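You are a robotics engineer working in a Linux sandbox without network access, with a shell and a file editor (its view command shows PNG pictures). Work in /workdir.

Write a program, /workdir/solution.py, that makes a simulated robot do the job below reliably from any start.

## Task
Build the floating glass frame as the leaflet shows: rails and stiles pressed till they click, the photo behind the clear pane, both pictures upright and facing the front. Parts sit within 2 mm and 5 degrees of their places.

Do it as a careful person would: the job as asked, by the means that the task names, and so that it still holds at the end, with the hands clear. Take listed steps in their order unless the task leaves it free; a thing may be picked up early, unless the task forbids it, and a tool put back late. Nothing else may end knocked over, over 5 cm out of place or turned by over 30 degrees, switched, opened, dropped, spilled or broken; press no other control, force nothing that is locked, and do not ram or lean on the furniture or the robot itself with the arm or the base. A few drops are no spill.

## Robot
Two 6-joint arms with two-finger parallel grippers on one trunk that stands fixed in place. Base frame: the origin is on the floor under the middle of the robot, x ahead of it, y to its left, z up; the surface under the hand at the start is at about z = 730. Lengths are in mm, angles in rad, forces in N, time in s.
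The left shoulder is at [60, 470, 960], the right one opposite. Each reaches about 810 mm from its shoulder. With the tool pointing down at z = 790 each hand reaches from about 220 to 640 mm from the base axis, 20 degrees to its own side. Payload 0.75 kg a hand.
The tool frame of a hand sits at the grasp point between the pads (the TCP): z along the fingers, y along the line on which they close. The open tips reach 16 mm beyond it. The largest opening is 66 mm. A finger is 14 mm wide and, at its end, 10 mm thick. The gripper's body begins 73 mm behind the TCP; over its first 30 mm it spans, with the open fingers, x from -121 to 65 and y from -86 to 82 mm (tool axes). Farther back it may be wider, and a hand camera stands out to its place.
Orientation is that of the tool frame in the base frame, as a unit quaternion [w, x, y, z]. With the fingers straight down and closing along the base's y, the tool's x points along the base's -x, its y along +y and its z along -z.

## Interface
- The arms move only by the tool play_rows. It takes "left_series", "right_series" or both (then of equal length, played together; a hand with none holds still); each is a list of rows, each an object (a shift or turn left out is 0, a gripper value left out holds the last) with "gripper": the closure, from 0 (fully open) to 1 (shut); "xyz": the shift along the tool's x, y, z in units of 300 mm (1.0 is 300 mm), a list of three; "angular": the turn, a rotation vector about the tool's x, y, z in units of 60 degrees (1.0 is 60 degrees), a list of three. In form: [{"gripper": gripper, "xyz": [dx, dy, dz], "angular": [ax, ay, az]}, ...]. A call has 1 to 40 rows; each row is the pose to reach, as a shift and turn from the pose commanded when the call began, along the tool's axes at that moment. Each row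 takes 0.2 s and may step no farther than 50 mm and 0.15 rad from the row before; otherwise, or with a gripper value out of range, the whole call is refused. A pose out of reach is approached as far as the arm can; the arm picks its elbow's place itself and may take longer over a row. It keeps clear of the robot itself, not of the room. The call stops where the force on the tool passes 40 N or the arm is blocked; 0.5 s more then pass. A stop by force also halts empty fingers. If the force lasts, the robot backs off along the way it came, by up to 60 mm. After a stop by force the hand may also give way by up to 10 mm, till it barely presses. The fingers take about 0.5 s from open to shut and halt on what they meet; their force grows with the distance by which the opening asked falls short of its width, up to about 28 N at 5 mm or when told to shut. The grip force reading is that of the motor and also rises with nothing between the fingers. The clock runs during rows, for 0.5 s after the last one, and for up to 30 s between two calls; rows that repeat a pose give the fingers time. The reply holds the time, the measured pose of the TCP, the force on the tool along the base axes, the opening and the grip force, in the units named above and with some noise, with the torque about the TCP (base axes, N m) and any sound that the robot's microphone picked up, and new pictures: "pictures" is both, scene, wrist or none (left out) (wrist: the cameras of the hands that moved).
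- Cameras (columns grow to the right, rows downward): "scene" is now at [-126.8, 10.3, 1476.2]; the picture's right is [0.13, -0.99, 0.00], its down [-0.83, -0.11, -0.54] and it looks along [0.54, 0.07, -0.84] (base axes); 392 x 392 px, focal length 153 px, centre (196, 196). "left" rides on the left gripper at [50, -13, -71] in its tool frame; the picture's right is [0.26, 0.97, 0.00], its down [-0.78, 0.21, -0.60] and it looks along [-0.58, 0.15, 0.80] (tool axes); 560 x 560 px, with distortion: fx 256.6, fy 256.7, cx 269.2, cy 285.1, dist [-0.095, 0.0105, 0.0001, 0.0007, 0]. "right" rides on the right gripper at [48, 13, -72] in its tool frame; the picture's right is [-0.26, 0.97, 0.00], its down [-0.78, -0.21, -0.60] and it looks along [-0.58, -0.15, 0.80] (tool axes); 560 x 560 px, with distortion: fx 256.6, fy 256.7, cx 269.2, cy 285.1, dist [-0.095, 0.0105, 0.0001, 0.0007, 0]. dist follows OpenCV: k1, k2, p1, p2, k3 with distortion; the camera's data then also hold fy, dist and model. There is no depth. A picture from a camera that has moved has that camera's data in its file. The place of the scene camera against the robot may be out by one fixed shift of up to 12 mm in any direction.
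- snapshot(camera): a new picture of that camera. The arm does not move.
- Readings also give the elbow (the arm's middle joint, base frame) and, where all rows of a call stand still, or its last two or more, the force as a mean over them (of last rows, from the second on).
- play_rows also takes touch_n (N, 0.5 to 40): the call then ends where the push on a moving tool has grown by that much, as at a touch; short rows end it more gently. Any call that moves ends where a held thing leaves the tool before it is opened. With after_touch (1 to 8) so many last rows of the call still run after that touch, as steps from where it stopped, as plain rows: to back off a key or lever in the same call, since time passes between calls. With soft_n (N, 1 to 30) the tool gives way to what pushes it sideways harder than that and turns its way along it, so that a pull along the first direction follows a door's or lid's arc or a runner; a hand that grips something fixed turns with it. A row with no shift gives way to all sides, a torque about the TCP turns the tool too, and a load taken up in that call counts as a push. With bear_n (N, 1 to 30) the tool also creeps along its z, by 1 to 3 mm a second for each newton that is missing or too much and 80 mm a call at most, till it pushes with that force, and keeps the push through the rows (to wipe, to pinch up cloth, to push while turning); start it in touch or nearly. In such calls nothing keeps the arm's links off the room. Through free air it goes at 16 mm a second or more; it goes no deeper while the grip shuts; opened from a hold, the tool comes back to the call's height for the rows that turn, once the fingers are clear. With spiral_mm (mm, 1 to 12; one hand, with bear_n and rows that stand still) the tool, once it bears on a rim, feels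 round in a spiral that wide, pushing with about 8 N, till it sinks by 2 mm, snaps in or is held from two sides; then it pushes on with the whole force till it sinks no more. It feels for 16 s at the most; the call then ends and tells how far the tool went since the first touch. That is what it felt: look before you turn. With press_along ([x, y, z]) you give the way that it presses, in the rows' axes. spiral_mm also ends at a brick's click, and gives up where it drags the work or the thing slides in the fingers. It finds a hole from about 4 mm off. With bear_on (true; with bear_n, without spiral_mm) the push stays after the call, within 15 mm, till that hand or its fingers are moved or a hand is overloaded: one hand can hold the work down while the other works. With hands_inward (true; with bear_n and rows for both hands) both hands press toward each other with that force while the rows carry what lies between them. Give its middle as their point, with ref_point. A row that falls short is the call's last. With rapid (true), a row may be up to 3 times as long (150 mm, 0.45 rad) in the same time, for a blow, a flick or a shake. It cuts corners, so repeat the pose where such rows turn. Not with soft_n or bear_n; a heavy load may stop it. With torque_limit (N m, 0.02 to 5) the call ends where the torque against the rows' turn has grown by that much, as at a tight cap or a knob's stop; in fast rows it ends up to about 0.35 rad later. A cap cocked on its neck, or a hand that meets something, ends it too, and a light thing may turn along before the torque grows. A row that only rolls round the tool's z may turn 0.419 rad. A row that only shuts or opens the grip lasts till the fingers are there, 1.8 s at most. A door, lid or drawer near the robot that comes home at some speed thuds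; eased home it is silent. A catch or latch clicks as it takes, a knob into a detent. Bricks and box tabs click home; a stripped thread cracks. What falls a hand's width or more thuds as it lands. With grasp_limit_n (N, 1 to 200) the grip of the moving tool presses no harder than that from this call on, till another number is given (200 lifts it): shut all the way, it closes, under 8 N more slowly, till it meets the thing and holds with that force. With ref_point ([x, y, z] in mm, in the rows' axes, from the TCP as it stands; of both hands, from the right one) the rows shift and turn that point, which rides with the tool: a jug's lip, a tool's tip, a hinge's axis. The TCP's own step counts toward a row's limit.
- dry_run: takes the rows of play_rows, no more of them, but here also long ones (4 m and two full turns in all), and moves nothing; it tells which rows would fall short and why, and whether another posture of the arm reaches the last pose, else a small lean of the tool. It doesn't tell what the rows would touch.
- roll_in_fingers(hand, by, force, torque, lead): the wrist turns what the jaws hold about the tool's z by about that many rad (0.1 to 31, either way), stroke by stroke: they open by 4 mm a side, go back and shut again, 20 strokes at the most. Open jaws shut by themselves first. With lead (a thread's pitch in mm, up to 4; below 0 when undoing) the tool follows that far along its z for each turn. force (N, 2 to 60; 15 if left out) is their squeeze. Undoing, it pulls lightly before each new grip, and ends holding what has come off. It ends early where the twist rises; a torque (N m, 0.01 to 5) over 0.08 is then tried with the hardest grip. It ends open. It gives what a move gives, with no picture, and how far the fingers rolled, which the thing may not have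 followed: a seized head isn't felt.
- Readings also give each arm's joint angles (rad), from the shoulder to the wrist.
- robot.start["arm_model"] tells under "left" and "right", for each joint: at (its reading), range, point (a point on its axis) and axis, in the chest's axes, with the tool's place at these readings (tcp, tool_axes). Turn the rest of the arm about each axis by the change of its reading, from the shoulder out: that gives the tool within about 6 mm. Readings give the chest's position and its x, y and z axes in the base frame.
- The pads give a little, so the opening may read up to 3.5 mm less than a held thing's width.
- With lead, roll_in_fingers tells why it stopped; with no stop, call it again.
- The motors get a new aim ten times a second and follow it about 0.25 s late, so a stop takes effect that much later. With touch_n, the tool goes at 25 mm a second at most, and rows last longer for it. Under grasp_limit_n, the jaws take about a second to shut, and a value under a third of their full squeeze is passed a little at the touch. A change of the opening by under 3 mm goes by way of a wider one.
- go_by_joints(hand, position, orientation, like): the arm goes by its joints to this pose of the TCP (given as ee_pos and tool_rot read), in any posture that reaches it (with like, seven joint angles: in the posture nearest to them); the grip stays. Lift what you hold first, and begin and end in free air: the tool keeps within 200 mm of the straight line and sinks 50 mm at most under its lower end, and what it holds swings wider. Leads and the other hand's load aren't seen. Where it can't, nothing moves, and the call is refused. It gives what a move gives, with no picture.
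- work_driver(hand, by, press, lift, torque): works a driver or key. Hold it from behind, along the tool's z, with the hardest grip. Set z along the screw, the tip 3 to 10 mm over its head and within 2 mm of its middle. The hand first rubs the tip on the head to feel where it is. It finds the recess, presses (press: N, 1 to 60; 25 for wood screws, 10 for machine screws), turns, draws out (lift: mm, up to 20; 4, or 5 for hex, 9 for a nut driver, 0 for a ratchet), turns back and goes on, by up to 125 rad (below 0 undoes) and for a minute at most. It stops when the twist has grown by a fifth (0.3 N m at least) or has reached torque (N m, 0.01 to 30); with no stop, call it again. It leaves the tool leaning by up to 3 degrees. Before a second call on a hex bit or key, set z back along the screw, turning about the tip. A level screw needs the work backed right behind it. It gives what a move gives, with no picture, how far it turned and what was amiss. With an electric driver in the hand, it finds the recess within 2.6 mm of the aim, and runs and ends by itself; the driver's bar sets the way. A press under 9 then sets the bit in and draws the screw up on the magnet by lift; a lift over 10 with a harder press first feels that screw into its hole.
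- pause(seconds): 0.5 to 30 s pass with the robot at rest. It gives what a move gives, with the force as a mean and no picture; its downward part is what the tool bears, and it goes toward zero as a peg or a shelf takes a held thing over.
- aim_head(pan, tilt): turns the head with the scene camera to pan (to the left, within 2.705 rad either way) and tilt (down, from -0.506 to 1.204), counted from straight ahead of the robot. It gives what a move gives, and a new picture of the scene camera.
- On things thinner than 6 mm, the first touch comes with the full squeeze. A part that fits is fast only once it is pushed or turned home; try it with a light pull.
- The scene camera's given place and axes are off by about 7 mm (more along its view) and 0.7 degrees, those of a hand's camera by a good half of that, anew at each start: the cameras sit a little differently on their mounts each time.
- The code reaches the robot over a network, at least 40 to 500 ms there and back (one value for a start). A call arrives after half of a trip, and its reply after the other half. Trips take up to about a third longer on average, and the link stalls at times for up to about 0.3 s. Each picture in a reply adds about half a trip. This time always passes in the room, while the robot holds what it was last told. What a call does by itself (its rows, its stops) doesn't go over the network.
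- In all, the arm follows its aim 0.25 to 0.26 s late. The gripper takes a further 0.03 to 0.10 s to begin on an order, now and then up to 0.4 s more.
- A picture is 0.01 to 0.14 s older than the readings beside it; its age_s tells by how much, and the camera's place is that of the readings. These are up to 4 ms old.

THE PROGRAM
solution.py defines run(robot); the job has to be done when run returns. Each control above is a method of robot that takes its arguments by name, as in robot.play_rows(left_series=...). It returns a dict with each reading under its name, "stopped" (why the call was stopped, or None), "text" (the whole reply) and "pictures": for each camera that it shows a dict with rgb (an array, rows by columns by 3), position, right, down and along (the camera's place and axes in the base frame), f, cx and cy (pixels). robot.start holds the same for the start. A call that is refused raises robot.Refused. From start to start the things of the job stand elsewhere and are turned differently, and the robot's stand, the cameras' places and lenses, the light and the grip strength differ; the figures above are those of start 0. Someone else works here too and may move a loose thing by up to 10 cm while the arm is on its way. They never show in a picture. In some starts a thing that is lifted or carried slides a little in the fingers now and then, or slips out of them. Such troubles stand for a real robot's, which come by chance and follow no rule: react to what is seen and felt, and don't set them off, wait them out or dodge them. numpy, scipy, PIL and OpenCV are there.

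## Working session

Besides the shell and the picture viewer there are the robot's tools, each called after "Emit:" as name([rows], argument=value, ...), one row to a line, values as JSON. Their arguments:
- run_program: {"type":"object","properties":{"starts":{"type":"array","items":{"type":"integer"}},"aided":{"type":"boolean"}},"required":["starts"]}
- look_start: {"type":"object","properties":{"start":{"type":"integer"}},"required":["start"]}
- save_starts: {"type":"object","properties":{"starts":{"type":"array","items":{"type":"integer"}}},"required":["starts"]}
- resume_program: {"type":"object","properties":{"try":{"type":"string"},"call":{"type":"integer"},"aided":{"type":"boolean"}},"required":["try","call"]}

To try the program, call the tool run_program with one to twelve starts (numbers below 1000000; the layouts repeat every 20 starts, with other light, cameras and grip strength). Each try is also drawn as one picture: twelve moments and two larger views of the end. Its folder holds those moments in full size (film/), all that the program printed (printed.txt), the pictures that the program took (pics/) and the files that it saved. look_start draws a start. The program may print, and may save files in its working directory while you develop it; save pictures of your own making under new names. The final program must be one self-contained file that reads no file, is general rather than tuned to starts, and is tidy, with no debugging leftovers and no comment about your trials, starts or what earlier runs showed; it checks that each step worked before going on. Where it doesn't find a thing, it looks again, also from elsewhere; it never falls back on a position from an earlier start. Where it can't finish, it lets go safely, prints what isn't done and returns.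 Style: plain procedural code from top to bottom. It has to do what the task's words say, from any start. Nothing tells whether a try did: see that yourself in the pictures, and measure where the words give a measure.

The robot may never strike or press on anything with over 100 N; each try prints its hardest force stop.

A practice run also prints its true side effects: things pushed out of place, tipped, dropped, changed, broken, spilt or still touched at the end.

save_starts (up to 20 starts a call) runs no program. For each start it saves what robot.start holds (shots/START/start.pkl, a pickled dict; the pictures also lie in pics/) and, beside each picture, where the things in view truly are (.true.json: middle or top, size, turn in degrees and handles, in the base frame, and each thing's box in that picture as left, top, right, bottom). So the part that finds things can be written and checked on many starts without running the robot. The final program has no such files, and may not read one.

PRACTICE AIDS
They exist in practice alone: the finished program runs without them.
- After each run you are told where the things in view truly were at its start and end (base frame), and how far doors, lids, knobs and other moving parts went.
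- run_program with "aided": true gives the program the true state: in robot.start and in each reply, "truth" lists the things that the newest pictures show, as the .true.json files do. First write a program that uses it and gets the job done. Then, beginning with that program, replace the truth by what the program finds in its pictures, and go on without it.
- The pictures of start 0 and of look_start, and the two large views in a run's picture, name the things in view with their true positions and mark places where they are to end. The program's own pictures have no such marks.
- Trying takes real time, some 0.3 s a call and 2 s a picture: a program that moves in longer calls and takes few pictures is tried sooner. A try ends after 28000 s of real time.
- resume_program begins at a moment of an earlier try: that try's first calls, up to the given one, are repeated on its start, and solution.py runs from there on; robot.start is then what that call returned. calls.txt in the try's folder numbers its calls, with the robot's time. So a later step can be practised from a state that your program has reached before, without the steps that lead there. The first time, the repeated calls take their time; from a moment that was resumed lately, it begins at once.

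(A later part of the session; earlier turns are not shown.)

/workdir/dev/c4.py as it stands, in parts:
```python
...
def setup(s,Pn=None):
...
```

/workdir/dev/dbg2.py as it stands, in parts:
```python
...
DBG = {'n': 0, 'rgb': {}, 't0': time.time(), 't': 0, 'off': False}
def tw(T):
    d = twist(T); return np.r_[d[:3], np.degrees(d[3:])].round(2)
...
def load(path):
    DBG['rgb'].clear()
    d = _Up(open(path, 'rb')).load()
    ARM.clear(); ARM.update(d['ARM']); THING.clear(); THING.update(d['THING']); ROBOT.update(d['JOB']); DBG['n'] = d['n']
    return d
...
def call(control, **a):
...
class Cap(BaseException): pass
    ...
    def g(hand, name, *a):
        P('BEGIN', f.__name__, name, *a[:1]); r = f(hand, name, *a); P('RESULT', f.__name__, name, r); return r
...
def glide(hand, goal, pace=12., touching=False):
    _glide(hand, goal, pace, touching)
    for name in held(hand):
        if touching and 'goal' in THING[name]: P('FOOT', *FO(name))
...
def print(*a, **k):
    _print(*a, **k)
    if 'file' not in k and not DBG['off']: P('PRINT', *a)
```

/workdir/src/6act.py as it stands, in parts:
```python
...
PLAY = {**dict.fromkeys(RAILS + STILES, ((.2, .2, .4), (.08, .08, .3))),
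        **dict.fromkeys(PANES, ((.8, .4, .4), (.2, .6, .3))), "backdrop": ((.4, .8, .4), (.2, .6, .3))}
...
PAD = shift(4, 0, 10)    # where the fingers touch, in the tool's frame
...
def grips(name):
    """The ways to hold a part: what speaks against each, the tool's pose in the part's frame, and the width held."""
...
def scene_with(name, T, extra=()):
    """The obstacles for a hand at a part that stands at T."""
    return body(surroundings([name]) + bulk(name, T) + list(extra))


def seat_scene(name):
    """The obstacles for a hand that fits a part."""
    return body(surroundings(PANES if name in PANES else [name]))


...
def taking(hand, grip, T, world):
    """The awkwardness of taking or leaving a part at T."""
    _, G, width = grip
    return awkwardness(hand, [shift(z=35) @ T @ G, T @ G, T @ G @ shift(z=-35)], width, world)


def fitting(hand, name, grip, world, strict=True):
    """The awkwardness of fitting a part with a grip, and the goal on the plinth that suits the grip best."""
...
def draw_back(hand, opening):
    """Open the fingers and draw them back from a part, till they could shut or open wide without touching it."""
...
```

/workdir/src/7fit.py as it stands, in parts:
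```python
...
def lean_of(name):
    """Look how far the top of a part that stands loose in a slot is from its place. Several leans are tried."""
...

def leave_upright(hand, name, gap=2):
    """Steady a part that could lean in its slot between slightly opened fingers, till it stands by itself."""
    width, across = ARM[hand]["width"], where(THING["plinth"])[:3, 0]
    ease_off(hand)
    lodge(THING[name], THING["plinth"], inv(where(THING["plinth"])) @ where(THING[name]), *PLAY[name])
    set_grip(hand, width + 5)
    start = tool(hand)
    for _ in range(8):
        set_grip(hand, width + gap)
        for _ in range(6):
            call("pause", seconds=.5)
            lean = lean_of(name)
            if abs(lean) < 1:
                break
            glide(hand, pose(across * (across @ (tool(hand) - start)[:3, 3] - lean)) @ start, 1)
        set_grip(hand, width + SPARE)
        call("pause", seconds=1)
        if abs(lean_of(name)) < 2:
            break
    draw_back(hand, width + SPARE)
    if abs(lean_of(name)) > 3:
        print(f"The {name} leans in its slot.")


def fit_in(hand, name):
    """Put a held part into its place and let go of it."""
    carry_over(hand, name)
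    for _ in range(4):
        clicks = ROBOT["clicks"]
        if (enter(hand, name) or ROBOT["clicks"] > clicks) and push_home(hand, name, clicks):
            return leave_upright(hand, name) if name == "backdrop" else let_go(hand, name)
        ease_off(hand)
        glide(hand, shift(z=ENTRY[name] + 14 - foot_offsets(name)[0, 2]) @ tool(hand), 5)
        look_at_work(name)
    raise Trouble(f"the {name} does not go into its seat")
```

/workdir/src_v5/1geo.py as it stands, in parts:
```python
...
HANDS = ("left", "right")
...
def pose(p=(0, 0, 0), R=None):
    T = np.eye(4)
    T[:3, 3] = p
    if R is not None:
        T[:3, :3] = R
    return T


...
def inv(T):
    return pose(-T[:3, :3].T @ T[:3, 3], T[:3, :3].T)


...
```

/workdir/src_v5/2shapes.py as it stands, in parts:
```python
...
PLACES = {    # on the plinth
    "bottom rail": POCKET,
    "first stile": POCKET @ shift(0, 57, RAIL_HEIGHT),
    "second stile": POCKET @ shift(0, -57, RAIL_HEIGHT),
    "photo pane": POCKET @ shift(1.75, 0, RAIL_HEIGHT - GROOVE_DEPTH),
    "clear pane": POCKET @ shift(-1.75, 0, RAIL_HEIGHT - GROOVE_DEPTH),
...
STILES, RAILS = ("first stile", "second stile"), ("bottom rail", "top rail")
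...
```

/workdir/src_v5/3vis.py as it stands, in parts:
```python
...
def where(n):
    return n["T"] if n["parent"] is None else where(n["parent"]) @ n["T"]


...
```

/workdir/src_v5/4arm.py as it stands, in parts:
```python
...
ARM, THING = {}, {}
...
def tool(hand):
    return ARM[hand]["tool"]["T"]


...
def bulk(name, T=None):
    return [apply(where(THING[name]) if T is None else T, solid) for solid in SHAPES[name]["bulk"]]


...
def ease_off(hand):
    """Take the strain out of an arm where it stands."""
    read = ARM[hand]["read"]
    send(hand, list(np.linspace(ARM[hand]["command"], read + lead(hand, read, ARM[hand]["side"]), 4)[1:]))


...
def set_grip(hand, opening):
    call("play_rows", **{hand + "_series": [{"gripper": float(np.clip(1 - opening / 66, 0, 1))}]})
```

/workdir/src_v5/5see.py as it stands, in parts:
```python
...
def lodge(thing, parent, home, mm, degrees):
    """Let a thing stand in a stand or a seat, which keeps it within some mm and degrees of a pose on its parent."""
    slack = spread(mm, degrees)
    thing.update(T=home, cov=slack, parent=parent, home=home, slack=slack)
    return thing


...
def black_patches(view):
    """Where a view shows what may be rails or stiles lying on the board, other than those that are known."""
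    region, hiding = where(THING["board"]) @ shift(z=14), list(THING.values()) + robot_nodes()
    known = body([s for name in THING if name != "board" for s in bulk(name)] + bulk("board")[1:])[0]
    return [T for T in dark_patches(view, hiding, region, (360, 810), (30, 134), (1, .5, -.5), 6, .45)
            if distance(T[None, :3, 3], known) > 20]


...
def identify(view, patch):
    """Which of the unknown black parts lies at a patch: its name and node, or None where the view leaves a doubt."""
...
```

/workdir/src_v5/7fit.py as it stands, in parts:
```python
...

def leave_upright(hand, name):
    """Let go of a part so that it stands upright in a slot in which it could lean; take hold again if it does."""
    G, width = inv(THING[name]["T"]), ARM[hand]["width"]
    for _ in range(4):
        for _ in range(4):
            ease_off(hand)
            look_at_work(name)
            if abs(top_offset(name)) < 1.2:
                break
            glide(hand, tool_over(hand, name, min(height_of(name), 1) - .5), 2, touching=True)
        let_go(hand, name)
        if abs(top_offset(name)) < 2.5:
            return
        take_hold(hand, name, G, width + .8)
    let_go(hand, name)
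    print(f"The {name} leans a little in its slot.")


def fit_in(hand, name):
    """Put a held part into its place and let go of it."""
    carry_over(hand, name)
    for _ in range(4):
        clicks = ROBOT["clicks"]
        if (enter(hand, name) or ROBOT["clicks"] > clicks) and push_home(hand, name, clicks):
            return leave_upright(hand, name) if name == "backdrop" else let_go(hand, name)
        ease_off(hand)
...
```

```bash
cd /workdir && cat dev/ed.py && cat lg lr lq ph && python - <<'E'
import sys; sys.path.insert(0,'dev')
s=open('src/7fit.py').read()
a=s.index('def leave_upright'); b=s.index('def fit_in')
new='''def leave_upright(hand, name):
    """Let go of a part that could lean in its slot, and nudge it between the fingers till it stands by itself."""
    narrow, wide = ARM[hand]["width"] + 7, ARM[hand]["width"] + 26
    ease_off(hand)
    lodge(THING[name], THING["plinth"], inv(where(THING["plinth"])) @ where(THING[name]), *PLAY[name])
    start, across, opening = tool(hand), where(THING["plinth"])[:3, 0], narrow
    set_grip(hand, opening)
    for _ in range(60):
        call("pause", seconds=1.5)
        lean = lean_of(name)
        upright = abs(lean) < 2.3
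        if upright and opening == wide:
            break
        if upright or opening == wide:
            opening = wide if upright else narrow
            set_grip(hand, opening)
        else:    # the finger that it leans on takes it most of the way, and it tips upright from there
            aside = across @ (tool(hand) - start)[:3, 3] - np.sign(lean) * max(abs(lean) - 2.2, .8)
            glide(hand, pose(across * np.clip(aside, -8, 8)) @ start, .7)
    draw_back(hand, wide)
    if abs(lean_of(name)) > 3.3:
        print(f"The {name} leans in its slot.")


'''
open('src/7fit.py','w').write(s[:a]+new+s[b:])
E
grep -n "PLAN\|PRINT\|DONE" runs/027_start108/log.txt | cut -c1-230; grep -n "PLAN\|PRINT\|DONE" runs/027_start109/log.txt | tail -12 | cut -c1-230
```

```text
def sub(path, old, new, count=1):
    s=open(path).read(); assert s.count(old)>=1, (path, old); open(path,'w').write(s.replace(old,new,count))
def between(path, a, b, new):
    s=open(path).read(); i=s.index(a); j=s.index(b,i+1) if b else len(s); open(path,'w').write(s[:i]+new+s[j:])
#!/bin/bash
# lg RUN from to [pattern-to-drop]
awk -v a=$2 -v b=$3 '/^\[[0-9]+ /{n=substr($1,2)+0} n>=a&&n<=b' runs/$1/log.txt | sed 's/  */ /g; s/\[ /[/g; s/ \]/]/g' | grep -v -E "${4:-XXXX}" | cut -c1-${W:-230}
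#!/bin/bash
# lr RUN from to : compact view
./lg $1 $2 $3 'miss \[|innov|moved|LOOK|BEGIN' | sed -E 's/ sd \[[^]]*\]//; s/ op [0-9.]+//; s/ [0-9]+s\]/]/; s/REL [a-z]+ [a-z]+/  R/; s/ at \[[^]]*\]//; s/plinth \[([-0-9.]+) ([-0-9.]+) ?[-0-9.]*\]/p \1 \2/; s/ F \[([-0-9.]+), ([-0-9.]+), ([-0-9.]+)\]/ F \1 \2 \3/; s/(HOVER|RESULT [a-z_]+) (photo pane|clear pane|top rail|bottom rail|first stile|second stile|backdrop)/\1/; s/ \(.low., array\(//; s/ seat \[0. 0. 0.\]//' | awk '/^\[[0-9]+\] [lr] /{printf "%s", $0; next} {sub(/^\[[0-9]+\] +/," "); print}' | cut -c1-${W:-260}
#!/bin/bash
# lq RUN from to : very compact view
W=2000 ./lr $1 $2 $3 | sed -E 's/(\[[0-9]+\] [lr] [0-9]+ F [-0-9.]+ [-0-9.]+ [-0-9.]+ )+ HOVER/ HOVER/; s/ seat \[[^]]*\]//; s/ p [-0-9.]+ [-0-9.]+//; s/out of reach, approached as far as the arm can//' | grep -v "HOVER 0" | cut -c1-${W:-170}
#!/bin/bash
# ph RUN PART : call range of a part
grep -E "(BEGIN carry_over|DONE) $2" runs/$1/log.txt | sed -E 's/^\[([0-9]+) .*(BEGIN|DONE).*/\1\2/' | tr '\n' ' '; echo
24:[11 74s] PLAN bottom rail left cost 0.0 pad [ 0.  0. 17.] dir [ 0.  0. -1.] camx [-0. -1. -0.] stop None 3.2s
100:[41 150s] DONE bottom rail [-0.12  0.1   0.05  0.01  0.01  0.07] clicks 1
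102:[41 150s] PRINT The bottom rail is in its place.
103:[41 150s] PLAN first stile right cost 1.3 pad [ 0.  0. 24.] dir [-1.  0.  0.] camx [-0.  0. -1.] stop [-170.65 -133.69   -6.    -78.2   -63.05  -78.2 ] 4.6s
121:[50 176s] PRINT the first stile has slipped out of the fingers; trying again
130:[56 187s] PLAN first stile right cost 1.0 pad [ 0.  0. 34.] dir [-0.97  0.   -0.26] camx [-0.26 -0.    0.97] stop [-88.97 -66.7   -6.    25.53 -87.35  25.54] 5.3s
158:[70 228s] PRINT the first stile has slipped out of the fingers; trying again
166:[76 239s] PRINT no grip on the first stile leads to its place; trying again
169:[78 250s] PRINT no grip on the first stile leads to its place; trying again
172:[80 258s] PRINT no grip on the first stile leads to its place; trying again
175:[82 267s] PRINT no grip on the first stile leads to its place; trying again
178:[84 276s] PRINT no grip on the first stile leads to its place; trying again
181:[86 285s] PRINT no grip on the first stile leads to its place; trying again
182:[86 285s] PRINT Giving up: the first stile could not be fitted. Not fitted: first stile, second stile, photo pane, clear pane, top rail, backdrop.
780:[318 662s] DONE top rail [ 0.02 -0.03  1.3  -0.02  0.02 -0.04] clicks 3
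782:[318 662s] PRINT The top rail is in its place.
783:[318 662s] PLAN backdrop right cost 2.6 pad [  0. -45. 203.] dir [ 0.    0.74 -0.67] camx [-0.    0.67  0.74] stop [-138.98  -76.65  153.75   -0.02    0.01   15.07] 9.5s
810:[331 700s] PLAN backdrop left cost 0.6 pad [  0.   0. 203.] dir [ 0.   -0.57 -0.82] camx [ 0.   -0.82  0.57] stop None 0.6s
819:[336 712s] PRINT the backdrop is not where it was; trying again
824:[339 719s] PLAN backdrop left cost 0.6 pad [  0.   0. 203.] dir [ 0.   -0.57 -0.82] camx [ 0.   -0.82  0.57] stop None 0.9s
832:[343 723s] PRINT the backdrop is not where it was; trying again
837:[346 729s] PLAN backdrop left cost 0.6 pad [  0.   0. 203.] dir [ 0.   -0.57 -0.82] camx [ 0.   -0.82  0.57] stop None 1.0s
845:[350 732s] PRINT the backdrop is not where it was; trying again
850:[353 741s] PLAN backdrop left cost 1.5 pad [  0.   22.5 203. ] dir [ 0.   -0.57 -0.82] camx [-0.    0.82 -0.57] stop None 0.8s
980:[410 822s] DONE backdrop [-0.13 -0.18  1.03 -0.02  0.15  0.03] clicks 3
982:[410 822s] PRINT The backdrop is in its place.
```

```bash
cd /workdir && sed -n 783,860p runs/027_start109/log.txt | grep -v "miss \[" | sed 's/  */ /g' | cut -c1-210; ls runs/027_start108 | grep -E "_0(7[0-9]|8[0-9])"
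```

```text
[318 662s] PLAN backdrop right cost 2.6 pad [ 0. -45. 203.] dir [ 0. 0.74 -0.67] camx [-0. 0.67 0.74] stop [-138.98 -76.65 153.75 -0.02 0.01 15.07] 9.5s
[319 673s] r 1 at [408.82 10.59 976.9 ] F [-0.3, -0.6, -0.4] op 23.2 
[320 682s] r 40 at [ 516.53 -274.66 986.09] F [-7.0, -2.1, -1.5] op 23.2 
[321 686s] r 20 at [ 580.99 -245.59 970.44] F [-0.6, 0.2, 1.3] op 23.2 
[322 686s] LOOK ['right'] ['backdrop'] 0.5s plinth 89/95 board 42/43 clear 24/24 backdr 56/58(40/40) bottom 19/42 first 67/99 second 153/154 top ra 40/40
[322 686s] innov r [ 0. 0.3 -0.73 -0.01 -0.05 0.11] sd [0.39 0.46 0.43 0.06 0.05 0.09]
[322 686s] backdrop moved [-0.13 0.41 0.14 0.02 -0.08 0.23] at [ 71.99 -259.55 -15.68 -0. -1.95 0.44] sd [0.55 0.48 0.22 0.08 0.19 0.11]
[323 688s] r 3 at [ 581.22 -242.11 967.12] F [5.2, -0.5, 0.7] op 23.2 
[324 690s] r 6 at [ 579.53 -223.67 950.44] F [-0.2, 0.0, 0.2] op 23.2 
[325 690s] LOOK ['right'] ['backdrop'] 0.4s plinth 86/86 board 36/36 clear 16/16 backdr 59/63(44/44) bottom 20/41 first 68/98 second 154/154 top ra 20/20
[325 690s] innov r [-0.22 0.29 0.08 0.01 0.01 0.13] sd [0.32 0.39 0.31 0.06 0.05 0.08]
[325 690s] backdrop moved [ 0.14 -0.62 0.16 0.04 0.02 0.14] at [ 72.33 -260.2 -15.5 0.04 -1.92 0.64] sd [0.53 0.42 0.21 0.08 0.17 0.09]
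[326 692s] r 3 at [ 582.84 -223.06 950.78] F [2.5, -0.5, 0.4] op 23.2 
[327 693s] r 3 at [ 581.46 -222.51 949.91] F [-0.1, 0.8, -0.4] op 23.2 
[328 694s] r 1 at [ 581.44 -222.6 950.01] F [-0.4, 0.6, -0.8] op 4.6 
[329 696s] r 8 at [ 580.35 -224.4 976.9 ] F [1.6, 0.2, -2.4] op 4.6 
[330 696s] LOOK ['right'] ['backdrop'] 0.2s plinth 84/84 board 38/40 clear 16/16 backdr 49/52(30/31) bottom 17/45 first 66/102 second 150/152 top ra 50/50
[330 696s] innov r [ 0.13 0.13 -0.15 0.02 0.01 -0.03] sd [0.37 0.36 0.46 0.05 0.05 0.08]
[330 696s] backdrop moved [ 0.82 0.49 -0.67 -0.52 -0.32 0.05] at [ 70.32 -262.02 10.76 -0.61 -1.67 0.49] sd [0.87 1.36 0.78 1.47 0.24 0.25]
[331 700s] r 15 at [ 390.68 -38.33 1121.93] F [-3.2, -2.8, -3.6] op 4.6 
[331 700s] PLAN backdrop left cost 0.6 pad [ 0. 0. 203.] dir [ 0. -0.57 -0.82] camx [ 0. -0.82 0.57] stop None 0.6s
[332 702s] l 1 at [490.95 110.42 975.26] F [-1.3, 0.3, -2.0] op 22.8 
[333 710s] l 40 at [ 368.27 45.02 1151.33] F [1.4, -0.4, 0.6] op 22.8 
[334 712s] l 2 at [ 367.88 45.51 1150.7 ] F [2.0, -1.1, 2.8] op 22.8 
[336 712s] LOOK ['left', 'right'] ['backdrop'] 3.9s plinth 158/160 board 115/115 backdr 11/43(11/27) bottom 5/59 first 26/72 second 100/104 top ra 100/101
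[336 712s] innov l [ 0.15 0.93 -0.57 -0.15 0.14 0.03] sd [0.49 0.39 0.62 0.08 0.07 0.1 ]
[336 712s] innov r [ 0.65 -0.39 0.55 -0.01 -0.03 -0.13] sd [0.46 0.36 0.46 0.06 0.05 0.09]
[336 712s] backdrop moved [0. 0. 0. 0. 0. 0.] at [-138.37 -78.11 155.81 -0.68 -0.93 15.29] sd [2.18 2.42 2.15 1.55 0.56 0.56]
[336 712s] PRINT the backdrop is not where it was; trying again
[337 717s] l 3 at [ 367.14 45.19 1150.74] F [0.2, -0.7, 0.4] op 22.8 
[338 718s] r 3 at [ 390.48 -36.6 1122.55] F [-4.6, -2.9, -3.0] op 4.6 
[339 719s] r 4 at [ 392.95 -36.95 1120.84] F [-2.6, -1.6, -3.3] op 4.6 
[339 719s] PLAN backdrop left cost 0.6 pad [ 0. 0. 203.] dir [ 0. -0.57 -0.82] camx [ 0. -0.82 0.57] stop None 0.9s
[340 721s] l 1 at [ 367.14 45.09 1150.74] F [1.3, -0.8, 0.2] op 22.8 
[341 723s] l 4 at [ 370.77 46.23 1152.91] F [-2.9, 3.1, -4.4] op 22.8 
[343 723s] LOOK ['left', 'right'] ['backdrop'] 2.6s plinth 154/157 board 114/114 backdr 10/58(9/26) bottom 4/58 first 34/79 second 93/96 top ra 103/103
[343 723s] innov l [-0.08 0.52 -0.73 -0.08 -0.09 0.03] sd [0.54 0.41 0.64 0.08 0.08 0.1 ]
[343 723s] innov r [ 0.09 0.04 0.11 -0.02 0.07 0.02] sd [0.54 0.4 0.46 0.08 0.06 0.09]
[343 723s] backdrop moved [0. 0. 0. 0. 0. 0.] at [-138.81 -75.61 154.7 0.08 -0.09 15.11] sd [2.96 3.14 2.93 1.63 0.75 0.75]
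[343 723s] PRINT the backdrop is not where it was; trying again
[344 727s] l 3 at [ 370.34 46.67 1154.84] F [-2.0, 0.7, -0.8] op 22.8 
[345 728s] r 3 at [ 393.53 -36.81 1120.22] F [-0.2, -0.7, -0.4] op 4.6 
[346 729s] r 4 at [ 393.42 -37.32 1119.88] F [-3.7, -2.1, -3.2] op 4.6 
[346 729s] PLAN backdrop left cost 0.6 pad [ 0. 0. 203.] dir [ 0. -0.57 -0.82] camx [ 0. -0.82 0.57] stop None 1.0s
[347 731s] l 1 at [ 370.44 46.58 1154.95] F [-1.2, 0.4, -1.0] op 22.8 
[348 732s] l 4 at [ 372.71 45.62 1149.54] F [-1.8, 2.2, -2.3] op 22.8 
[350 732s] LOOK ['left', 'right'] ['backdrop'] 4.2s plinth 157/157 board 115/115 backdr 9/47(9/23) bottom 4/57 first 29/74 second 97/100 top ra 102/103
[350 732s] innov l [ 0.03 -0.33 0.18 0.04 0. -0.05] sd [0.43 0.3 0.52 0.07 0.06 0.08]
[350 732s] innov r [-0.04 -0.3 -0.04 -0.01 -0.11 0.06] sd [0.45 0.29 0.37 0.06 0.05 0.07]
[350 732s] backdrop moved [0. 0. 0. 0. 0. 0.] at [-138.75 -76.36 153.84 0.07 -0.01 15.18] sd [3.57 3.72 3.55 1.71 0.9 0.9 ]
[350 732s] PRINT the backdrop is not where it was; trying again
[351 738s] l 3 at [ 373.36 45.19 1150.01] F [-0.5, 2.1, -1.5] op 22.8 
[352 739s] r 3 at [ 393.95 -37.55 1119.57] F [-3.7, -2.1, -2.7] op 4.6 
[353 741s] r 4 at [ 393.96 -37.87 1118.78] F [-1.5, 0.0, -3.4] op 4.6 
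[353 741s] PLAN backdrop left cost 1.5 pad [ 0. 22.5 203. ] dir [ 0. -0.57 -0.82] camx [-0. 0.82 -0.57] stop None 0.8s
[354 742s] l 1 at [ 373.35 45.09 1150.31] F [-0.2, -0.1, -0.7] op 22.8 
[355 750s] l 37 at [ 369.73 60.94 1157.42] F [1.4, -0.7, 2.0] op 22.8 
[357 750s] LOOK ['left', 'right'] ['backdrop'] 1.2s plinth 157/160 board 120/120 photo 102/162 backdr 77/82(39/41) bottom 20/56 first 36/81 second 170/173 top ra 145/146
[357 750s] innov l [ 0.32 -1.37 -0.95 0.06 0.01 -0.06] sd [0.38 0.34 0.51 0.06 0.05 0.1 ]
[357 750s] innov r [ 0.23 0.1 -0.05 0.03 0.05 0.05] sd [0.41 0.28 0.34 0.05 0.05 0.07]
[357 750s] backdrop moved [-0.08 -5.34 -1.37 -0.41 -0.08 -0.2 ] at [-137.42 -81.97 154.07 -0.39 -0.12 14.84] sd [0.61 1.68 0.97 0.41 0.15 0.11]
[358 753s] l 4 at [ 368.92 51.18 1145.29] F [-3.1, 3.4, -3.6] op 22.8 
[359 755s] l 6 at [ 374.66 36.64 1125.53] F [2.8, -1.1, 3.5] op 22.8 
look_076.pkl
seen_076.pkl
```

```bash
cd /workdir && cat dev/off.py dev/r2.py dev/show.py | head -80; cat src/3vis.py | sed -n 100,255p
```

```text
# offline helpers: exec(open('dev/off.py').read())
import sys,pickle,time,json
sys.path.append('/workdir'); import build
exec(build.src)
np.set_printoptions(precision=2,suppress=True,linewidth=220)
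def tw(T):
    d=twist(T); return np.r_[d[:3],np.degrees(d[3:])].round(2)
def sd(n):
    d=np.sqrt(np.diag(n['cov'])); return np.r_[d[:3],np.degrees(d[3:])].round(2)
def montage(ims,path,w=3):
    ims=list(ims); w=min(w,len(ims))
    ims=[cv2.resize(i,ims[0].shape[1::-1]) for i in ims]
    while len(ims)%w: ims.append(np.zeros_like(ims[0]))
    cv2.imwrite(path,np.vstack([np.hstack(ims[i:i+w]) for i in range(0,len(ims),w)]))
def overlay(view, things, scale=1.5, gamma=0.75, text=''):
    im=np.clip(view['image']-12,0,255)[...,::-1]
    im=(255*(im/255)**gamma).astype(np.uint8)
    im=cv2.resize(im,None,fx=scale,fy=scale,interpolation=cv2.INTER_CUBIC)
    e=visible_edges(view,things)
    if len(e['owner']):
        pl,st=edge_candidates(view,e,3)
        ok=agreement(np.zeros(len(pl)),pl,st,.8).max(1)>.2
        for p,o,s in zip(e['pixels'],ok,e['signed']):
            q=((p+.5)*scale-.5)*16
            cv2.circle(im,(int(q[0]),int(q[1])),12,((0,255,0) if s else (255,255,0)) if o else ((0,0,255) if s else (255,0,255)),-1,cv2.LINE_AA,4)
    if view['image'].shape[0]>=560:
        R=where(view['node'])[:3,:3]; k=int(np.round(np.degrees(np.arctan2(R[2,0],-R[2,1]))/90))%4
        im=np.ascontiguousarray(np.rot90(im,k))
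    cv2.putText(im,text,(5,18),0,0.55,(0,255,255),1)
    return im
exec(open('dev/off.py').read()); exec(open('dev/dbg2.py').read()); DBG['off']=True
import glob,re
def tilts(r,n):
    out=[]
    for a in (-2.6,-1.3,0,1.3,2.6):
        d=load(r+'/look_%03d.pkl'%n); t=THING['backdrop']
        lodge(t,t['parent'],PLACES['backdrop']@turn(Y,a),(.4,.8,.4),(.2,.6,.3))
        c=_interpret([ARM[h]['view'] for h in d['hands']],['backdrop'])
        out.append((c['backdrop'][0],c['backdrop'][1],rel('backdrop')))
    return out
for r in sorted(glob.glob('runs/'+sys.argv[1])):
    L=open(r+'/log.txt').read()
    for m in re.finditer(r'BEGIN let_go backdrop',L):
        pre=re.findall(r'REL backdrop (low.*?) plinth',L[:m.start()])[-1]
        n=int(re.search(r'\[(\d+) \d+s\] LOOK',L[m.end():]).group(1))
        ats=re.findall(r' ([lr]) \d+  at \[([^\]]*)\]',L[m.end():])[:3]
        o=tilts(r,n); b=max(o,key=lambda x:3*x[0]-2*x[1])
        p=[np.array(a[1].split(),float) for a in ats]
        print(r[-12:],n,ats[0][0],re.sub(' +',' ',pre),'dx',(p[1]-p[0])[[0,2]].round(1),'|',' '.join('%.1f:%d/%d'%(x[2][4],x[0],x[1]) for x in o),'=> %.1f'%b[2][4],flush=True)
# show.py RUN n n n : overlays of the fitted state after the looks at these calls
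exec(open('dev/off.py').read()); exec(open('dev/dbg2.py').read()); DBG['off']=True
import glob
run='runs/'+sys.argv[1]; ims=[]
ns=[a for a in sys.argv[2:] if a[0]!='-']
for f in ([f'{run}/seen_{int(a):03d}.pkl' for a in ns] or sorted(glob.glob(run+'/seen_*.pkl'))):
    d=load(f)
    for h in d['hands']: ims.append(overlay(ARM[h]['view'],list(THING.values())+robot_nodes(),1.5 if '-b' in sys.argv else 1,text='%d %s'%(d['n'],h)))
montage(ims,'pics/a.png',2 if '-b' in sys.argv else 3 if len(ims)<10 else 4)
    keep &= np.linalg.norm(along, axis=1) * distance / view["f"][0] > .02
    keep &= ((oa == owner) & (da < distance + 2 * slack)) | ((ob == owner) & (db < distance + 2 * slack))
    keep &= ((ma != mb) | (np.sum(na * nb, axis=1) < .8)) & ((ma != HOLLOW) | (mb != HOLLOW))
    step = COLOURS[ma] - COLOURS[mb]
    step -= .7 * step.mean(1, keepdims=True)
    green = (ma == GLASS).astype(float) - (mb == GLASS)
    step = np.where(green[:, None] != 0, green[:, None] * [-1.6, 1.1, .5], unit(step))
    signed = ma != mb
    step[~signed] = 3 ** -.5
    edges = {"points": points, "pixels": pixels, "across": unit(along[:, ::-1] * [-1, 1]), "owner": owner,
             "line": line, "crosswise": crosswise, "step": step, "signed": signed,
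             "plain": signed & ~FAINT[ma, mb] & ~FAINT[mb, ma]}
    return {key: value[keep] for key, value in edges.items()}


def edge_candidates(view, edges, reach):
    """For each edge point the best colour steps across it within reach: their offsets (px) and strengths."""
    offsets = np.arange(-reach - 2, reach + 2.1, .5)
    across = edges["across"]
    profile = 0
    for slide in (-1.5, 0, 1.5):
        at = edges["pixels"] + slide * across[:, ::-1] * [-1, 1]
        grid = (at[:, None] + offsets[None, :, None] * across[:, None]).astype(np.float32)
        profile = profile + cv2.remap(view["image"], grid, None, cv2.INTER_CUBIC, borderMode=cv2.BORDER_REPLICATE) / 3
    rise = profile[:, 4:] - profile[:, :-4]
    level = (profile[:, 4:] + profile[:, :-4]) / 2
    contrast = np.einsum("nsc,nc->ns", rise / level, edges["step"])
    slope = np.einsum("nsc,nc->ns", rise, edges["step"] / level.mean(1))
    flip = np.where(edges["signed"][:, None], 1, np.sign(contrast))
    contrast, slope = contrast * flip, slope * flip
    left, mid, right = slope[:, :-2], slope[:, 1:-1], slope[:, 2:]
    peak = np.where((mid > left) & (mid >= right), np.maximum(contrast[:, 1:-1], 0), 0)
    best = np.argsort(-peak, axis=1)[:, :2 + int(reach // 3)]
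    left, mid, right, peak = (np.take_along_axis(a, best, 1) for a in (left, mid, right, peak))
    place = offsets[3:-3][best] + .25 * (left - right) / np.minimum(left - 2 * mid + right, -1e-9)
    return np.where(peak > 0, place, 0), peak ** 2 / (peak ** 2 + .12 ** 2) * np.where(edges["signed"], 1, .6)[:, None]


def edge_jacobian(view, edges, things, free):
    """How far each edge point moves across its edge (px) when the free nodes move."""
    camera = where(view["node"])
    local = apply(inv(camera), edges["points"])
    gradient = np.stack([np.sum((project(view, local + .01 * axis) - edges["pixels"]) * edges["across"], axis=1) / .01
                         for axis in (X, Y, Z)], axis=1) @ camera[:3, :3].T
    J = np.zeros((len(local), 6 * len(free)))
    for k, n in enumerate(free):
        carries = np.array([any(n is c for c in chain(t)) for t in things], float)[edges["owner"]]
        carries -= any(n is c for c in chain(view["node"]))
        T = where(n)
        g = gradient @ T[:3, :3] * carries[:, None]
        J[:, 6 * k:6 * k + 6] = np.c_[g, np.cross(apply(inv(T), edges["points"]), g)]
    return J


def edge_trust(lines):
    """The weight of each edge point: points on one line share much of their error."""
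    _, line, members = np.unique(lines, return_inverse=True, return_counts=True)
    return 1 / (.3 ** 2 + members[line] * .2 ** 2)


def agreement(residuals, place, strength, width):
    """Per point and candidate: how well it bears out the given offsets of the edge points."""
    return strength * np.exp(-.5 * ((residuals[..., None] - place) / width) ** 2)


def coarse_search(J, place, strength, mean, cov):
    """The change of the poses that most edge points agree on, by sampling ever closer to the best samples."""
    pick = RNG.permutation(len(J))[:300]
    J, place, strength = J[pick], place[pick], strength[pick]
    root = np.linalg.cholesky(cov)
    _, effect, ways = np.linalg.svd(J @ root, full_matrices=False)
    ways = root @ ways[:int(np.clip(np.sum(effect > 8), 1, 14))].T
    grid = np.arange(-70, 70.1, .5)
    centre, scatter = np.zeros(ways.shape[1]), np.eye(ways.shape[1])
    for width in (4, 3, 2.5, 2, 1.6, 1.3, 1.1, 1):
        table = np.log1p(4 * agreement(grid[:, None], place, strength, width).max(2)).T.astype(np.float32)
        trials = centre + RNG.standard_normal((1500, len(centre))) @ np.linalg.cholesky(scatter).T
        trials[0], trials[1] = centre, 0
        cells = np.clip(np.rint((trials @ (J @ ways).T + J @ mean + 70) * 2), 0, len(grid) - 1).astype(int)
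        cost = 1.5 * np.sum(trials ** 2, axis=1) - table[np.arange(len(J)), cells].sum(1) * 260 / max(len(J), 100)
        best = trials[np.argsort(cost)[:40]]
        centre = best[:10].mean(0)
        scatter = .8 * np.cov(best.T) + .1 * scatter
    return mean + ways @ best[0]


def joint_covariance(nodes):
    cov = np.zeros((6 * len(nodes),) * 2)
    for k, n in enumerate(nodes):
        cov[6 * k:6 * k + 6, 6 * k:6 * k + 6] = n["cov"]
    return cov


def fit(views, things, free):
    """Move the free nodes so that the things' edges lie on the pictures' edges; update their covariances.

    Returns for each thing how many of its edge points were found, how many should show and how many might, and the
    first two counts again for the edges that run across its length."""
    start, prior = [n["T"] for n in free], joint_covariance(free)
    precision, reach = np.linalg.inv(prior), None
    while reach != 3:
        found = [(v, e) for v in views for e in [visible_edges(v, things)] if len(e["owner"])]
        if not found:
            return np.zeros((len(things), 5))
        J = np.vstack([edge_jacobian(v, e, things, free) for v, e in found])
        if reach is None:
            reach = int(np.clip(2.5 * np.sqrt(np.percentile(np.sum(J @ prior * J, axis=1), 90)), 5, 60))
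        else:
            reach = 14 if reach > 20 else 5 if reach > 5 else 3
        place, strength = (np.vstack(a) for a in zip(*[edge_candidates(v, e, reach) for v, e in found]))
        trust = np.concatenate([edge_trust(e["line"]) for _, e in found])
        back = np.concatenate([twist(inv(n["T"]) @ T) for n, T in zip(free, start)])
        change = coarse_search(J, place, strength, back, prior) if reach > 5 else np.zeros(len(back))
        for width in (2.5, 2, 1.5, 1.2, 1, 1, .8, .8) if reach > 3 else (.8, .7, .6, .6, .6):
            votes = agreement(J @ change, place, strength, width)
            total = votes.sum(1) + 1e-9
            weight = total / (total + .25) * trust
            information = precision + J.T @ (J * weight[:, None])
            change = np.linalg.solve(information, precision @ back + J.T @ (weight * (votes * place).sum(1) / total))
        for k, n in enumerate(free):
            n["T"] = n["T"] @ from_twist(change[6 * k:6 * k + 6])
    cov = np.linalg.inv(information)
    for k, n in enumerate(free):
        n["cov"] = cov[6 * k:6 * k + 6, 6 * k:6 * k + 6]
    owner, signed, plain, crosswise = (np.concatenate([e[key] for _, e in found])
                                       for key in ("owner", "signed", "plain", "crosswise"))
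    hit = signed & (agreement(J @ change, place, strength, .8).max(1) > .2)
    kinds = (hit, hit | plain, signed, hit & crosswise, (hit | plain) & crosswise)
    return np.stack([np.bincount(owner[kind], minlength=len(things)) for kind in kinds], axis=1)


def save(nodes):
    return [(n, n["T"], n["cov"]) for n in nodes]


def restore(saved):
    for n, T, cov in saved:
        n["T"], n["cov"] = T, cov


def best_fit(views, things, free, good, doubts, firm=()):
    """Fit again, trusting the free nodes ever less, until the counts are good; keep the best fit.

    Firm nodes are fitted too, but always trusted alike."""
    before, tries = save([*free, *firm]), []
    for doubt in doubts:
        restore(before)
        for n in free:
            n["cov"] = n["cov"] * doubt ** 2
        counts = fit(views, things, [*free, *firm])
        tries.append((good(counts), counts[:, 0].sum() * doubt ** -.03, counts, save([*free, *firm])))
        if tries[-1][0]:
            break
    _, _, counts, after = max(tries, key=lambda t: t[:2])
    restore(after)
    return counts
```

```bash
cd /workdir && cat > dev/r3.py <<'E'
exec(open('dev/off.py').read()); exec(open('dev/dbg2.py').read()); DBG['off']=True
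d=load('runs/027_start108/seen_076.pkl')
name='first stile'
for n,t in THING.items(): print(n, tw(where(t)), bulk(n)[0].mean(0))
T=where(THING[name]); print(T)
ways=[(h,g) for h in HANDS for g in grips(name)]
here,there=scene_with(name,T),seat_scene(name)
to_take=np.array([taking(h,g,T,here) for h,g in ways]); to_fit=np.array([g[0]+fitting(h,name,g,there)[0] for h,g in ways])
print(len(ways),np.isfinite(to_take).sum(),np.isfinite(to_fit).sum())
for k in np.argsort(to_take)[:12]: print(ways[k][0],(ways[k][1][1]@PAD)[:3,3],ways[k][1][1][:3,2],ways[k][1][2],to_take[k],to_fit[k])
print()
for k in np.argsort(to_fit)[:22]: print(ways[k][0],(ways[k][1][1]@PAD)[:3,3],ways[k][1][1][:3,2],ways[k][1][2],to_take[k],to_fit[k])
E
python dev/r3.py; sed -n 150,168p runs/027_start108/log.txt | cut -c1-200
```

```text
plinth [457.01 174.99 759.01  -0.     0.     0.57] [457.01 174.99 749.01]
board [408.36 172.49 739.    -0.     0.     0.74] [408.36 172.49 734.5 ]
photo pane [425.48 414.78 743.34  -0.02  -1.51   0.85] [423.55 414.79 816.32]
clear pane [499.76 473.43 743.14  -0.01  -1.45   0.88] [497.91 473.42 816.12]
backdrop [526.96 -81.56 743.06  -0.01  -1.14   0.51] [524.82 -81.56 850.54]
bottom rail [430.89 174.82 752.05   0.01   0.01   0.64] [430.9  174.82 764.05]
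second stile [420.02  -7.45 752.98   1.91 -89.99   1.91] [351.58 -10.36 752.98]
top rail [ 351.36 -149.81  739.02   -0.     -0.    -91.46] [ 351.36 -149.81  747.02]
[66 217s]         miss [-0.73  0.65 -3.69] [-0.12  0.19  0.32] dq [ 0.06  0.49 -0.11  0.1  -0.24 -0.27] side [0 0 0 0 0 0]
[67 217s] LOOK ['right'] ['first stile'] 0.8s plinth 43/43 board 9/9 backdr 22/22 second 123/124 top ra 70/70 first  71/71(10/10)
[67 217s]       innov r [ 0.26 -0.28 -0.15  0.02 -0.01  0.07] sd [0.3  0.19 0.2  0.06 0.08 0.1 ]
[67 217s]        first stile moved [ 0.84  0.41 -0.27  0.58 -0.88  0.97] at [ -48.51 -245.73   26.13   -3.23  -90.65   -1.46] sd [0.51 0.15 0.85 0.11 0.36 0.19]
[68 224s]     l 21  at [ 295.82  446.44 1095.55] F [2.9, -0.3, 1.6] op 44.7   
[68 224s]         miss [ 1.01 -0.53 -1.96] [-0.57 -0.07 -0.1 ] dq [ 0.41  0.06  0.36 -0.64 -0.57  0.45] side [0 0 0 0 0 0]
[69 227s]     r 17  at [339.41   4.67 859.89] F [3.8, 7.9, -1.1] op 0.0 stopped in row 11 (right hand): the held thing left the tool; the commanded pose is now the measured one ['heard: thud', 'stoppe
[70 228s]     r 1  at [339.95   3.56 859.22] F [2.4, 5.0, -1.4] op 21.1   
[70 228s] PRINT the first stile has slipped out of the fingers; trying again
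[71 230s]     l 3  at [ 295.3   446.45 1095.12] F [0.9, -1.3, 1.5] op 44.7   
[72 231s]     r 3  at [340.94   2.18 858.02] F [2.0, 6.0, 0.0] op 21.1   
[74 234s]     r 1  at [341.04   2.09 858.  ] F [3.5, 6.2, -0.7] op 65.9   
[75 239s]     r 14  at [284.25 -14.19 985.49] F [-0.1, -0.2, -2.3] op 65.9   
[75 239s]         miss [ 1.71 -3.53  4.75] [ 0.46 -0.39 -0.22] dq [-0.31 -1.04  0.78 -0.13 -0.33 -0.07] side [0 0 0 0 0 0]
[76 239s] LOOK ['right'] () 0.4s plinth 265/265 board 48/48 backdr 150/158 bottom 161/161 second 122/143 top ra 105/105
[76 239s]       innov r [-0.57  0.12 -0.35  0.06 -0.22 -0.05] sd [0.41 0.35 0.34 0.06 0.08 0.07]
[76 239s] PRINT no grip on the first stile leads to its place; trying again
[77 249s]     l 3  at [ 295.    446.65 1094.12] F [1.8, -0.7, 0.6] op 44.7   
[78 250s]     r 3  at [284.44 -13.49 988.76] F [2.1, 2.8, 0.3] op 65.9   Traceback (most recent call last):
  File "/workdir/dev/r3.py", line 5, in <module>
    T=where(THING[name]); print(T)
            ~~~~~^^^^^^
KeyError: 'first stile'
```

```bash
cd /workdir && python - <<'E'
s=open('dev/r3.py').read()
s=s.replace("for n,t in THING.items(): print","""view=ARM['right']['view']
for p in black_patches(view):
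    part=identify(view,p)
    if part: THING.update([part]); break
for n,t in THING.items(): print""")
open('dev/r3.py','w').write(s)
E
python dev/r3.py | tail -42; python dev/show.py 027_start108 76 -b
```

```text
top rail [ 351.36 -149.81  739.02   -0.     -0.    -91.46] [ 351.36 -149.81  747.02]
first stile [456.63 -59.21 748.01 -66.24 -73.82  73.83] [388.53 -66.61 748.01]
[[ -0.11  -0.    -0.99 456.63]
 [  0.99  -0.    -0.11 -59.21]
 [ -0.    -1.     0.   748.01]
 [  0.     0.     0.     1.  ]]
320 22 18
right [ 0.  0. 34.] [0. 1. 0.] 28 1.000030517578125 inf
right [ 0.  0. 70.] [0. 1. 0.] 28 1.00006103515625 inf
right [ 0.  0. 50.] [0. 1. 0.] 28 1.00006103515625 inf
right [ 0.  0. 24.] [0. 1. 0.] 28 1.00006103515625 inf
right [  0.   0. 100.] [0. 1. 0.] 28 1.00006103515625 inf
right [  0.   0. 100.] [0. 1. 0.] 28 1.00006103515625 inf
right [ 0.  0. 50.] [ 0.    0.97 -0.26] 28 1.54486083984375 inf
right [ 0.  0. 50.] [ 0.    0.97 -0.26] 28 1.54486083984375 inf
right [ 0.  0. 24.] [ 0.    0.97 -0.26] 28 1.54486083984375 inf
right [ 0.  0. 34.] [ 0.    0.97 -0.26] 28 1.54486083984375 inf
right [ 0.  0. 70.] [ 0.    0.97 -0.26] 28 1.544891357421875 inf
right [ 0.  0. 70.] [ 0.    0.97 -0.26] 28 1.544891357421875 inf

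left [ 0.  0. 34.] [ 0.82  0.   -0.57] 18 inf 2.4372965494791665
left [ 0.  0. 34.] [-0.82  0.   -0.57] 18 inf 2.4372965494791665
left [ 0.  0. 50.] [-0.82  0.   -0.57] 18 inf 3.770618438720703
left [ 0.  0. 50.] [ 0.82  0.   -0.57] 18 inf 3.770618438720703
left [ 0.  0. 70.] [-0.82  0.   -0.57] 18 inf 4.245897928873697
left [ 0.  0. 70.] [ 0.82  0.   -0.57] 18 inf 4.245897928873697
left [ 0.  0. 70.] [ 0.82  0.   -0.57] 18 inf 4.439038062806152
left [ 0.  0. 70.] [-0.82  0.   -0.57] 18 inf 4.439038062806152
left [ 0.  0. 70.] [-0.91  0.   -0.42] 18 inf 5.108666102091471
left [ 0.  0. 70.] [ 0.91  0.   -0.42] 18 inf 5.108666102091471
left [  0.   0. 100.] [ 0.82  0.   -0.57] 18 inf 6.166666666666667
left [  0.   0. 100.] [ 0.82  0.   -0.57] 18 inf 6.166666666666667
left [  0.   0. 100.] [-0.82  0.   -0.57] 18 inf 6.166666666666667
left [  0.   0. 100.] [-0.82  0.   -0.57] 18 inf 6.166666666666667
left [  0.   0. 100.] [ 0.97  0.   -0.26] 18 inf 6.733518600463867
left [  0.   0. 100.] [-0.97  0.   -0.26] 18 inf 6.733518600463867
left [  0.   0. 100.] [ 0.91  0.   -0.42] 18 inf 7.674866358439128
left [  0.   0. 100.] [-0.91  0.   -0.42] 18 inf 7.674866358439128
right [  0.   0. 100.] [1. 0. 0.] 18 inf inf
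right [  0.   0. 100.] [1. 0. 0.] 18 inf inf
right [  0.   0. 100.] [0. 1. 0.] 28 1.00006103515625 inf
right [  0.   0. 100.] [0. 1. 0.] 28 1.00006103515625 inf
```

View /workdir/pics/a.png

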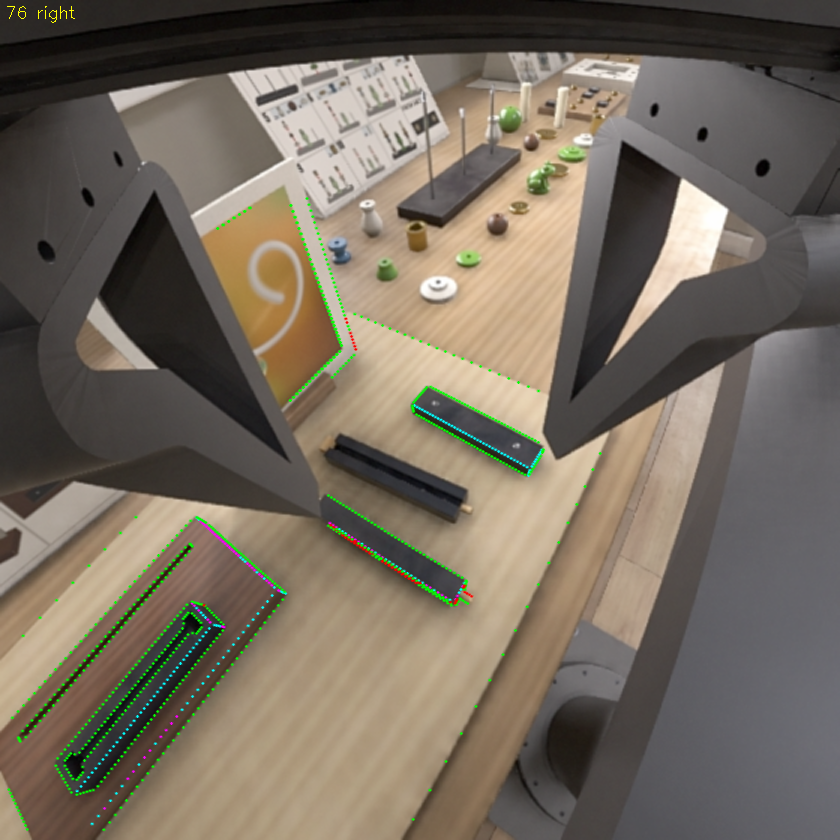

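```bash
cd /workdir && cat dev/fake.py
```

```text
# the whole program on an ideal robot without pictures: fake.py LAYOUT[:x,y] ...
exec(open('dev/c4.py').read())
import io
class Fake:
    class Refused(Exception): pass
    def __init__(s): s.cmd={h:frames(nominal(h),ARM[h]['command'])[-1] for h in HANDS}; s.op={h:66 for h in HANDS}; s.t=0
    def pause(s,seconds): return {'t':s.t,'text':'','stopped':None,'left_contact_force':0,'left_opening':0,'left_ee_pos':frames(nominal('left'),ARM['left']['read'])[-1][:3,3],'left_tool_rot':np.roll(Rotation.from_matrix(frames(nominal('left'),ARM['left']['read'])[-1][:3,:3]).as_quat(),1),'left_opening':s.op['left']}
    def play_rows(s,**a):
        (k,rows),=a.items(); h=k[:-7]; assert 1<=len(rows)<=40; last=np.eye(4); s.t+=.2*len(rows)+1.2; text=''
        for r in rows:
            if 'gripper' in r: s.op[h]=DBG['w'] if r['gripper']==1 else 66*(1-r['gripper']); continue
            T=from_twist(np.r_[np.array(r['xyz'])*300,np.array(r['angular'])*np.pi/3]); mm,dg=apart(last,T); last=T
            assert mm<=50 and dg<=8.59,(mm,dg)
        s.cmd[h]=s.cmd[h]@last; T=DBG.pop('to',None)
        T=frames(nominal(h),ARM[h]['read'])[-1] if T is None else T
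        x,y,z,w=Rotation.from_matrix(T[:3,:3]).as_quat()
        return {'t':s.t,'text':DBG.pop('text',''),'stopped':None,h+'_ee_pos':T[:3,3],h+'_tool_rot':[w,x,y,z],h+'_opening':s.op[h],h+'_contact_force':[0,0,0]}
_p2,_b2,_pk2,_s2=play,bear,pick,send
def send(h,c):
    if 'goal' in DBG: DBG['to']=DBG.pop('goal')
    r=_s2(h,c); return r
def play(h,ps,touching=False):
    c=frames(nominal(h),ps[-1])[-1]; DBG['goal']=c; _p2(h,ps); take_reading(h,c)
def bear(h,steps,*a):
    DBG['goal']=steps[-1][0]
    if steps[-1][1][2]<-9.5: DBG['text']='heard: snap'
    _b2(h,steps,*a)
def pick(name,h,g,stop): DBG['w']=g[2]-.5; _pk2(name,h,g,stop)
def snapshots(h): return []
def keyof(r): return ''
def interpret(v,wanted=()): return {n:np.full(5,100) for n in THING}
def get_bearings(r): ROBOT.update(robot=r,clicks=0,setbacks=0)
def P(*a):
    if a[0] in ('PLAN','DONE') or 0: _print('  ',*[x for x in (a if a[0]!='PLAN' else a[:6]+a[6:8]+a[10:])])
if '-q' in sys.argv:
    def P(*a):
        if a[0]=='PLAN': _print('  %s %s %s %s%s'%(a[1][:6],a[2][0],a[3][5:],a[5].round().astype(int)[1:],'' if a[11] is None else ' ->'),end='')
    def print(*a):
        if 'its place.' not in a[0]: _print(*a)
for a in sys.argv[1:]:
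    if a[0]=='-': continue
    s,_,p=a.partition(':'); setup(int(s),eval(p) if p else None); _print('\nlayout',a,where(THING['plinth'])[:2,3])
    for h in HANDS:
        ARM[h]["command"] = ARM[h]["read"] + lead(h, ARM[h]["read"], np.zeros(6)); calibrate_camera(h,DBG['st']['pictures'][h])
    DBG['t']=0; run(Fake()); _print(' t',round(DBG['t']))
```

```bash
cd /workdir && cat dev/c4.py | head -40; cat > dev/r4.py <<'E'
exec(open('dev/c4.py').read())
for s in (0,1,4,6,8,10,11,14):
    setup(s,None); out=[]
    for name in ('bottom rail',)+STILES:
        if name in STILES:
            there=seat_scene(name)
            out.append(' '.join('%s%d:%.1f'%(h[0],w,min(g[0]+fitting(h,name,g,there)[0] for g in grips(name) if g[2]==w)) for h in HANDS for w in (18,28)))
        lodge(THING[name],THING['plinth'],PLACES[name],*PLAY[name])
    print(s,where(THING['plinth'])[:2,3],' | '.join(out),flush=True)
E
python dev/r4.py
```

```text
# planner on true layouts
exec(open('dev/off.py').read()); exec(open('dev/dbg2.py').read()); DBG['off']=True
def setup(s,Pn=None):
    st=pickle.load(open('shots/%d/start.pkl'%s,'rb'))
    THING.clear()
    for hand in HANDS:
        ARM[hand] = {"errors": np.zeros(30), "doubt": np.diag(ARM_DOUBT ** 2), "tool": node(np.eye(4)),"side": np.zeros(6), "open hand": shape([(s, HAND) for s in hand_solids(66, 1.5)])}
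    note_readings(st); DBG['st']=st
    tr=json.load(open('shots/%d/pics/000_scene.true.json'%s))['things']
    Pc={1:(525,0),4:(575,50),13:(575,50),6:(525,100),9:(525,100),16:(525,100),8:(475,150),10:(475,0),17:(475,0),11:(475,100),12:(475,100),14:(475,-50),15:(475,-50)}.get(s%20,(475,50)); d=np.subtract(Pn or Pc,Pc); Pc=Pn or Pc; Pl=shift(Pc[0],Pc[1],759)
    THING['plinth']=node(Pl,spread(1,1),None,SHAPES['plinth']); THING['board']=node(Pl@shift(-50,0,-20),spread(1,1),None,SHAPES['board'])
    for n in STANDS: THING[n]=in_stand(n,THING['board'])
    for n,(x,y,yaw) in zip(STILES,[(-107,-182,2),(-115,-236,-3)]): THING[n]=node(Pl@shift(x,y,-6)@turn(Z,yaw)@turn(Y,-90)@shift(z=-STILE_LENGTH/2),spread(1,1),None,STILE)
    for n in RAILS:
        t=[t for t in tr if n in t['name']]
        c,yaw=(t[0]['centre'][:2]+d,t[0]['yaw']) if t else ((Pc[0]-110,Pc[1]+(250 if n[0]=='b' else -320)),0)
        THING[n]=node(shift(c[0],c[1],739)@turn(Z,yaw-90),spread(1,1),None,SHAPES[n])
0 [475.  50.] l18:0.5 l28:inf r18:inf r28:1.9 | l18:0.5 l28:inf r18:0.5 r28:inf
1 [525.   0.] l18:0.5 l28:inf r18:7.0 r28:2.0 | l18:7.0 l28:inf r18:0.5 r28:inf
4 [575.  50.] l18:0.5 l28:inf r18:inf r28:inf | l18:1.6 l28:inf r18:1.2 r28:inf
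6 [525. 100.] l18:0.7 l28:inf r18:inf r28:inf | l18:0.5 l28:inf r18:2.9 r28:inf
8 [475. 150.] l18:2.0 l28:inf r18:inf r28:inf | l18:0.5 l28:inf r18:inf r28:inf
10 [475.   0.] l18:0.5 l28:inf r18:1.4 r28:1.3 | l18:1.4 l28:inf r18:0.5 r28:inf
11 [475. 100.] l18:1.2 l28:inf r18:inf r28:7.1 | l18:0.5 l28:inf r18:1.0 r28:inf
14 [475. -50.] l18:0.5 l28:inf r18:0.5 r28:1.3 | l18:inf l28:inf r18:0.5 r28:inf
```

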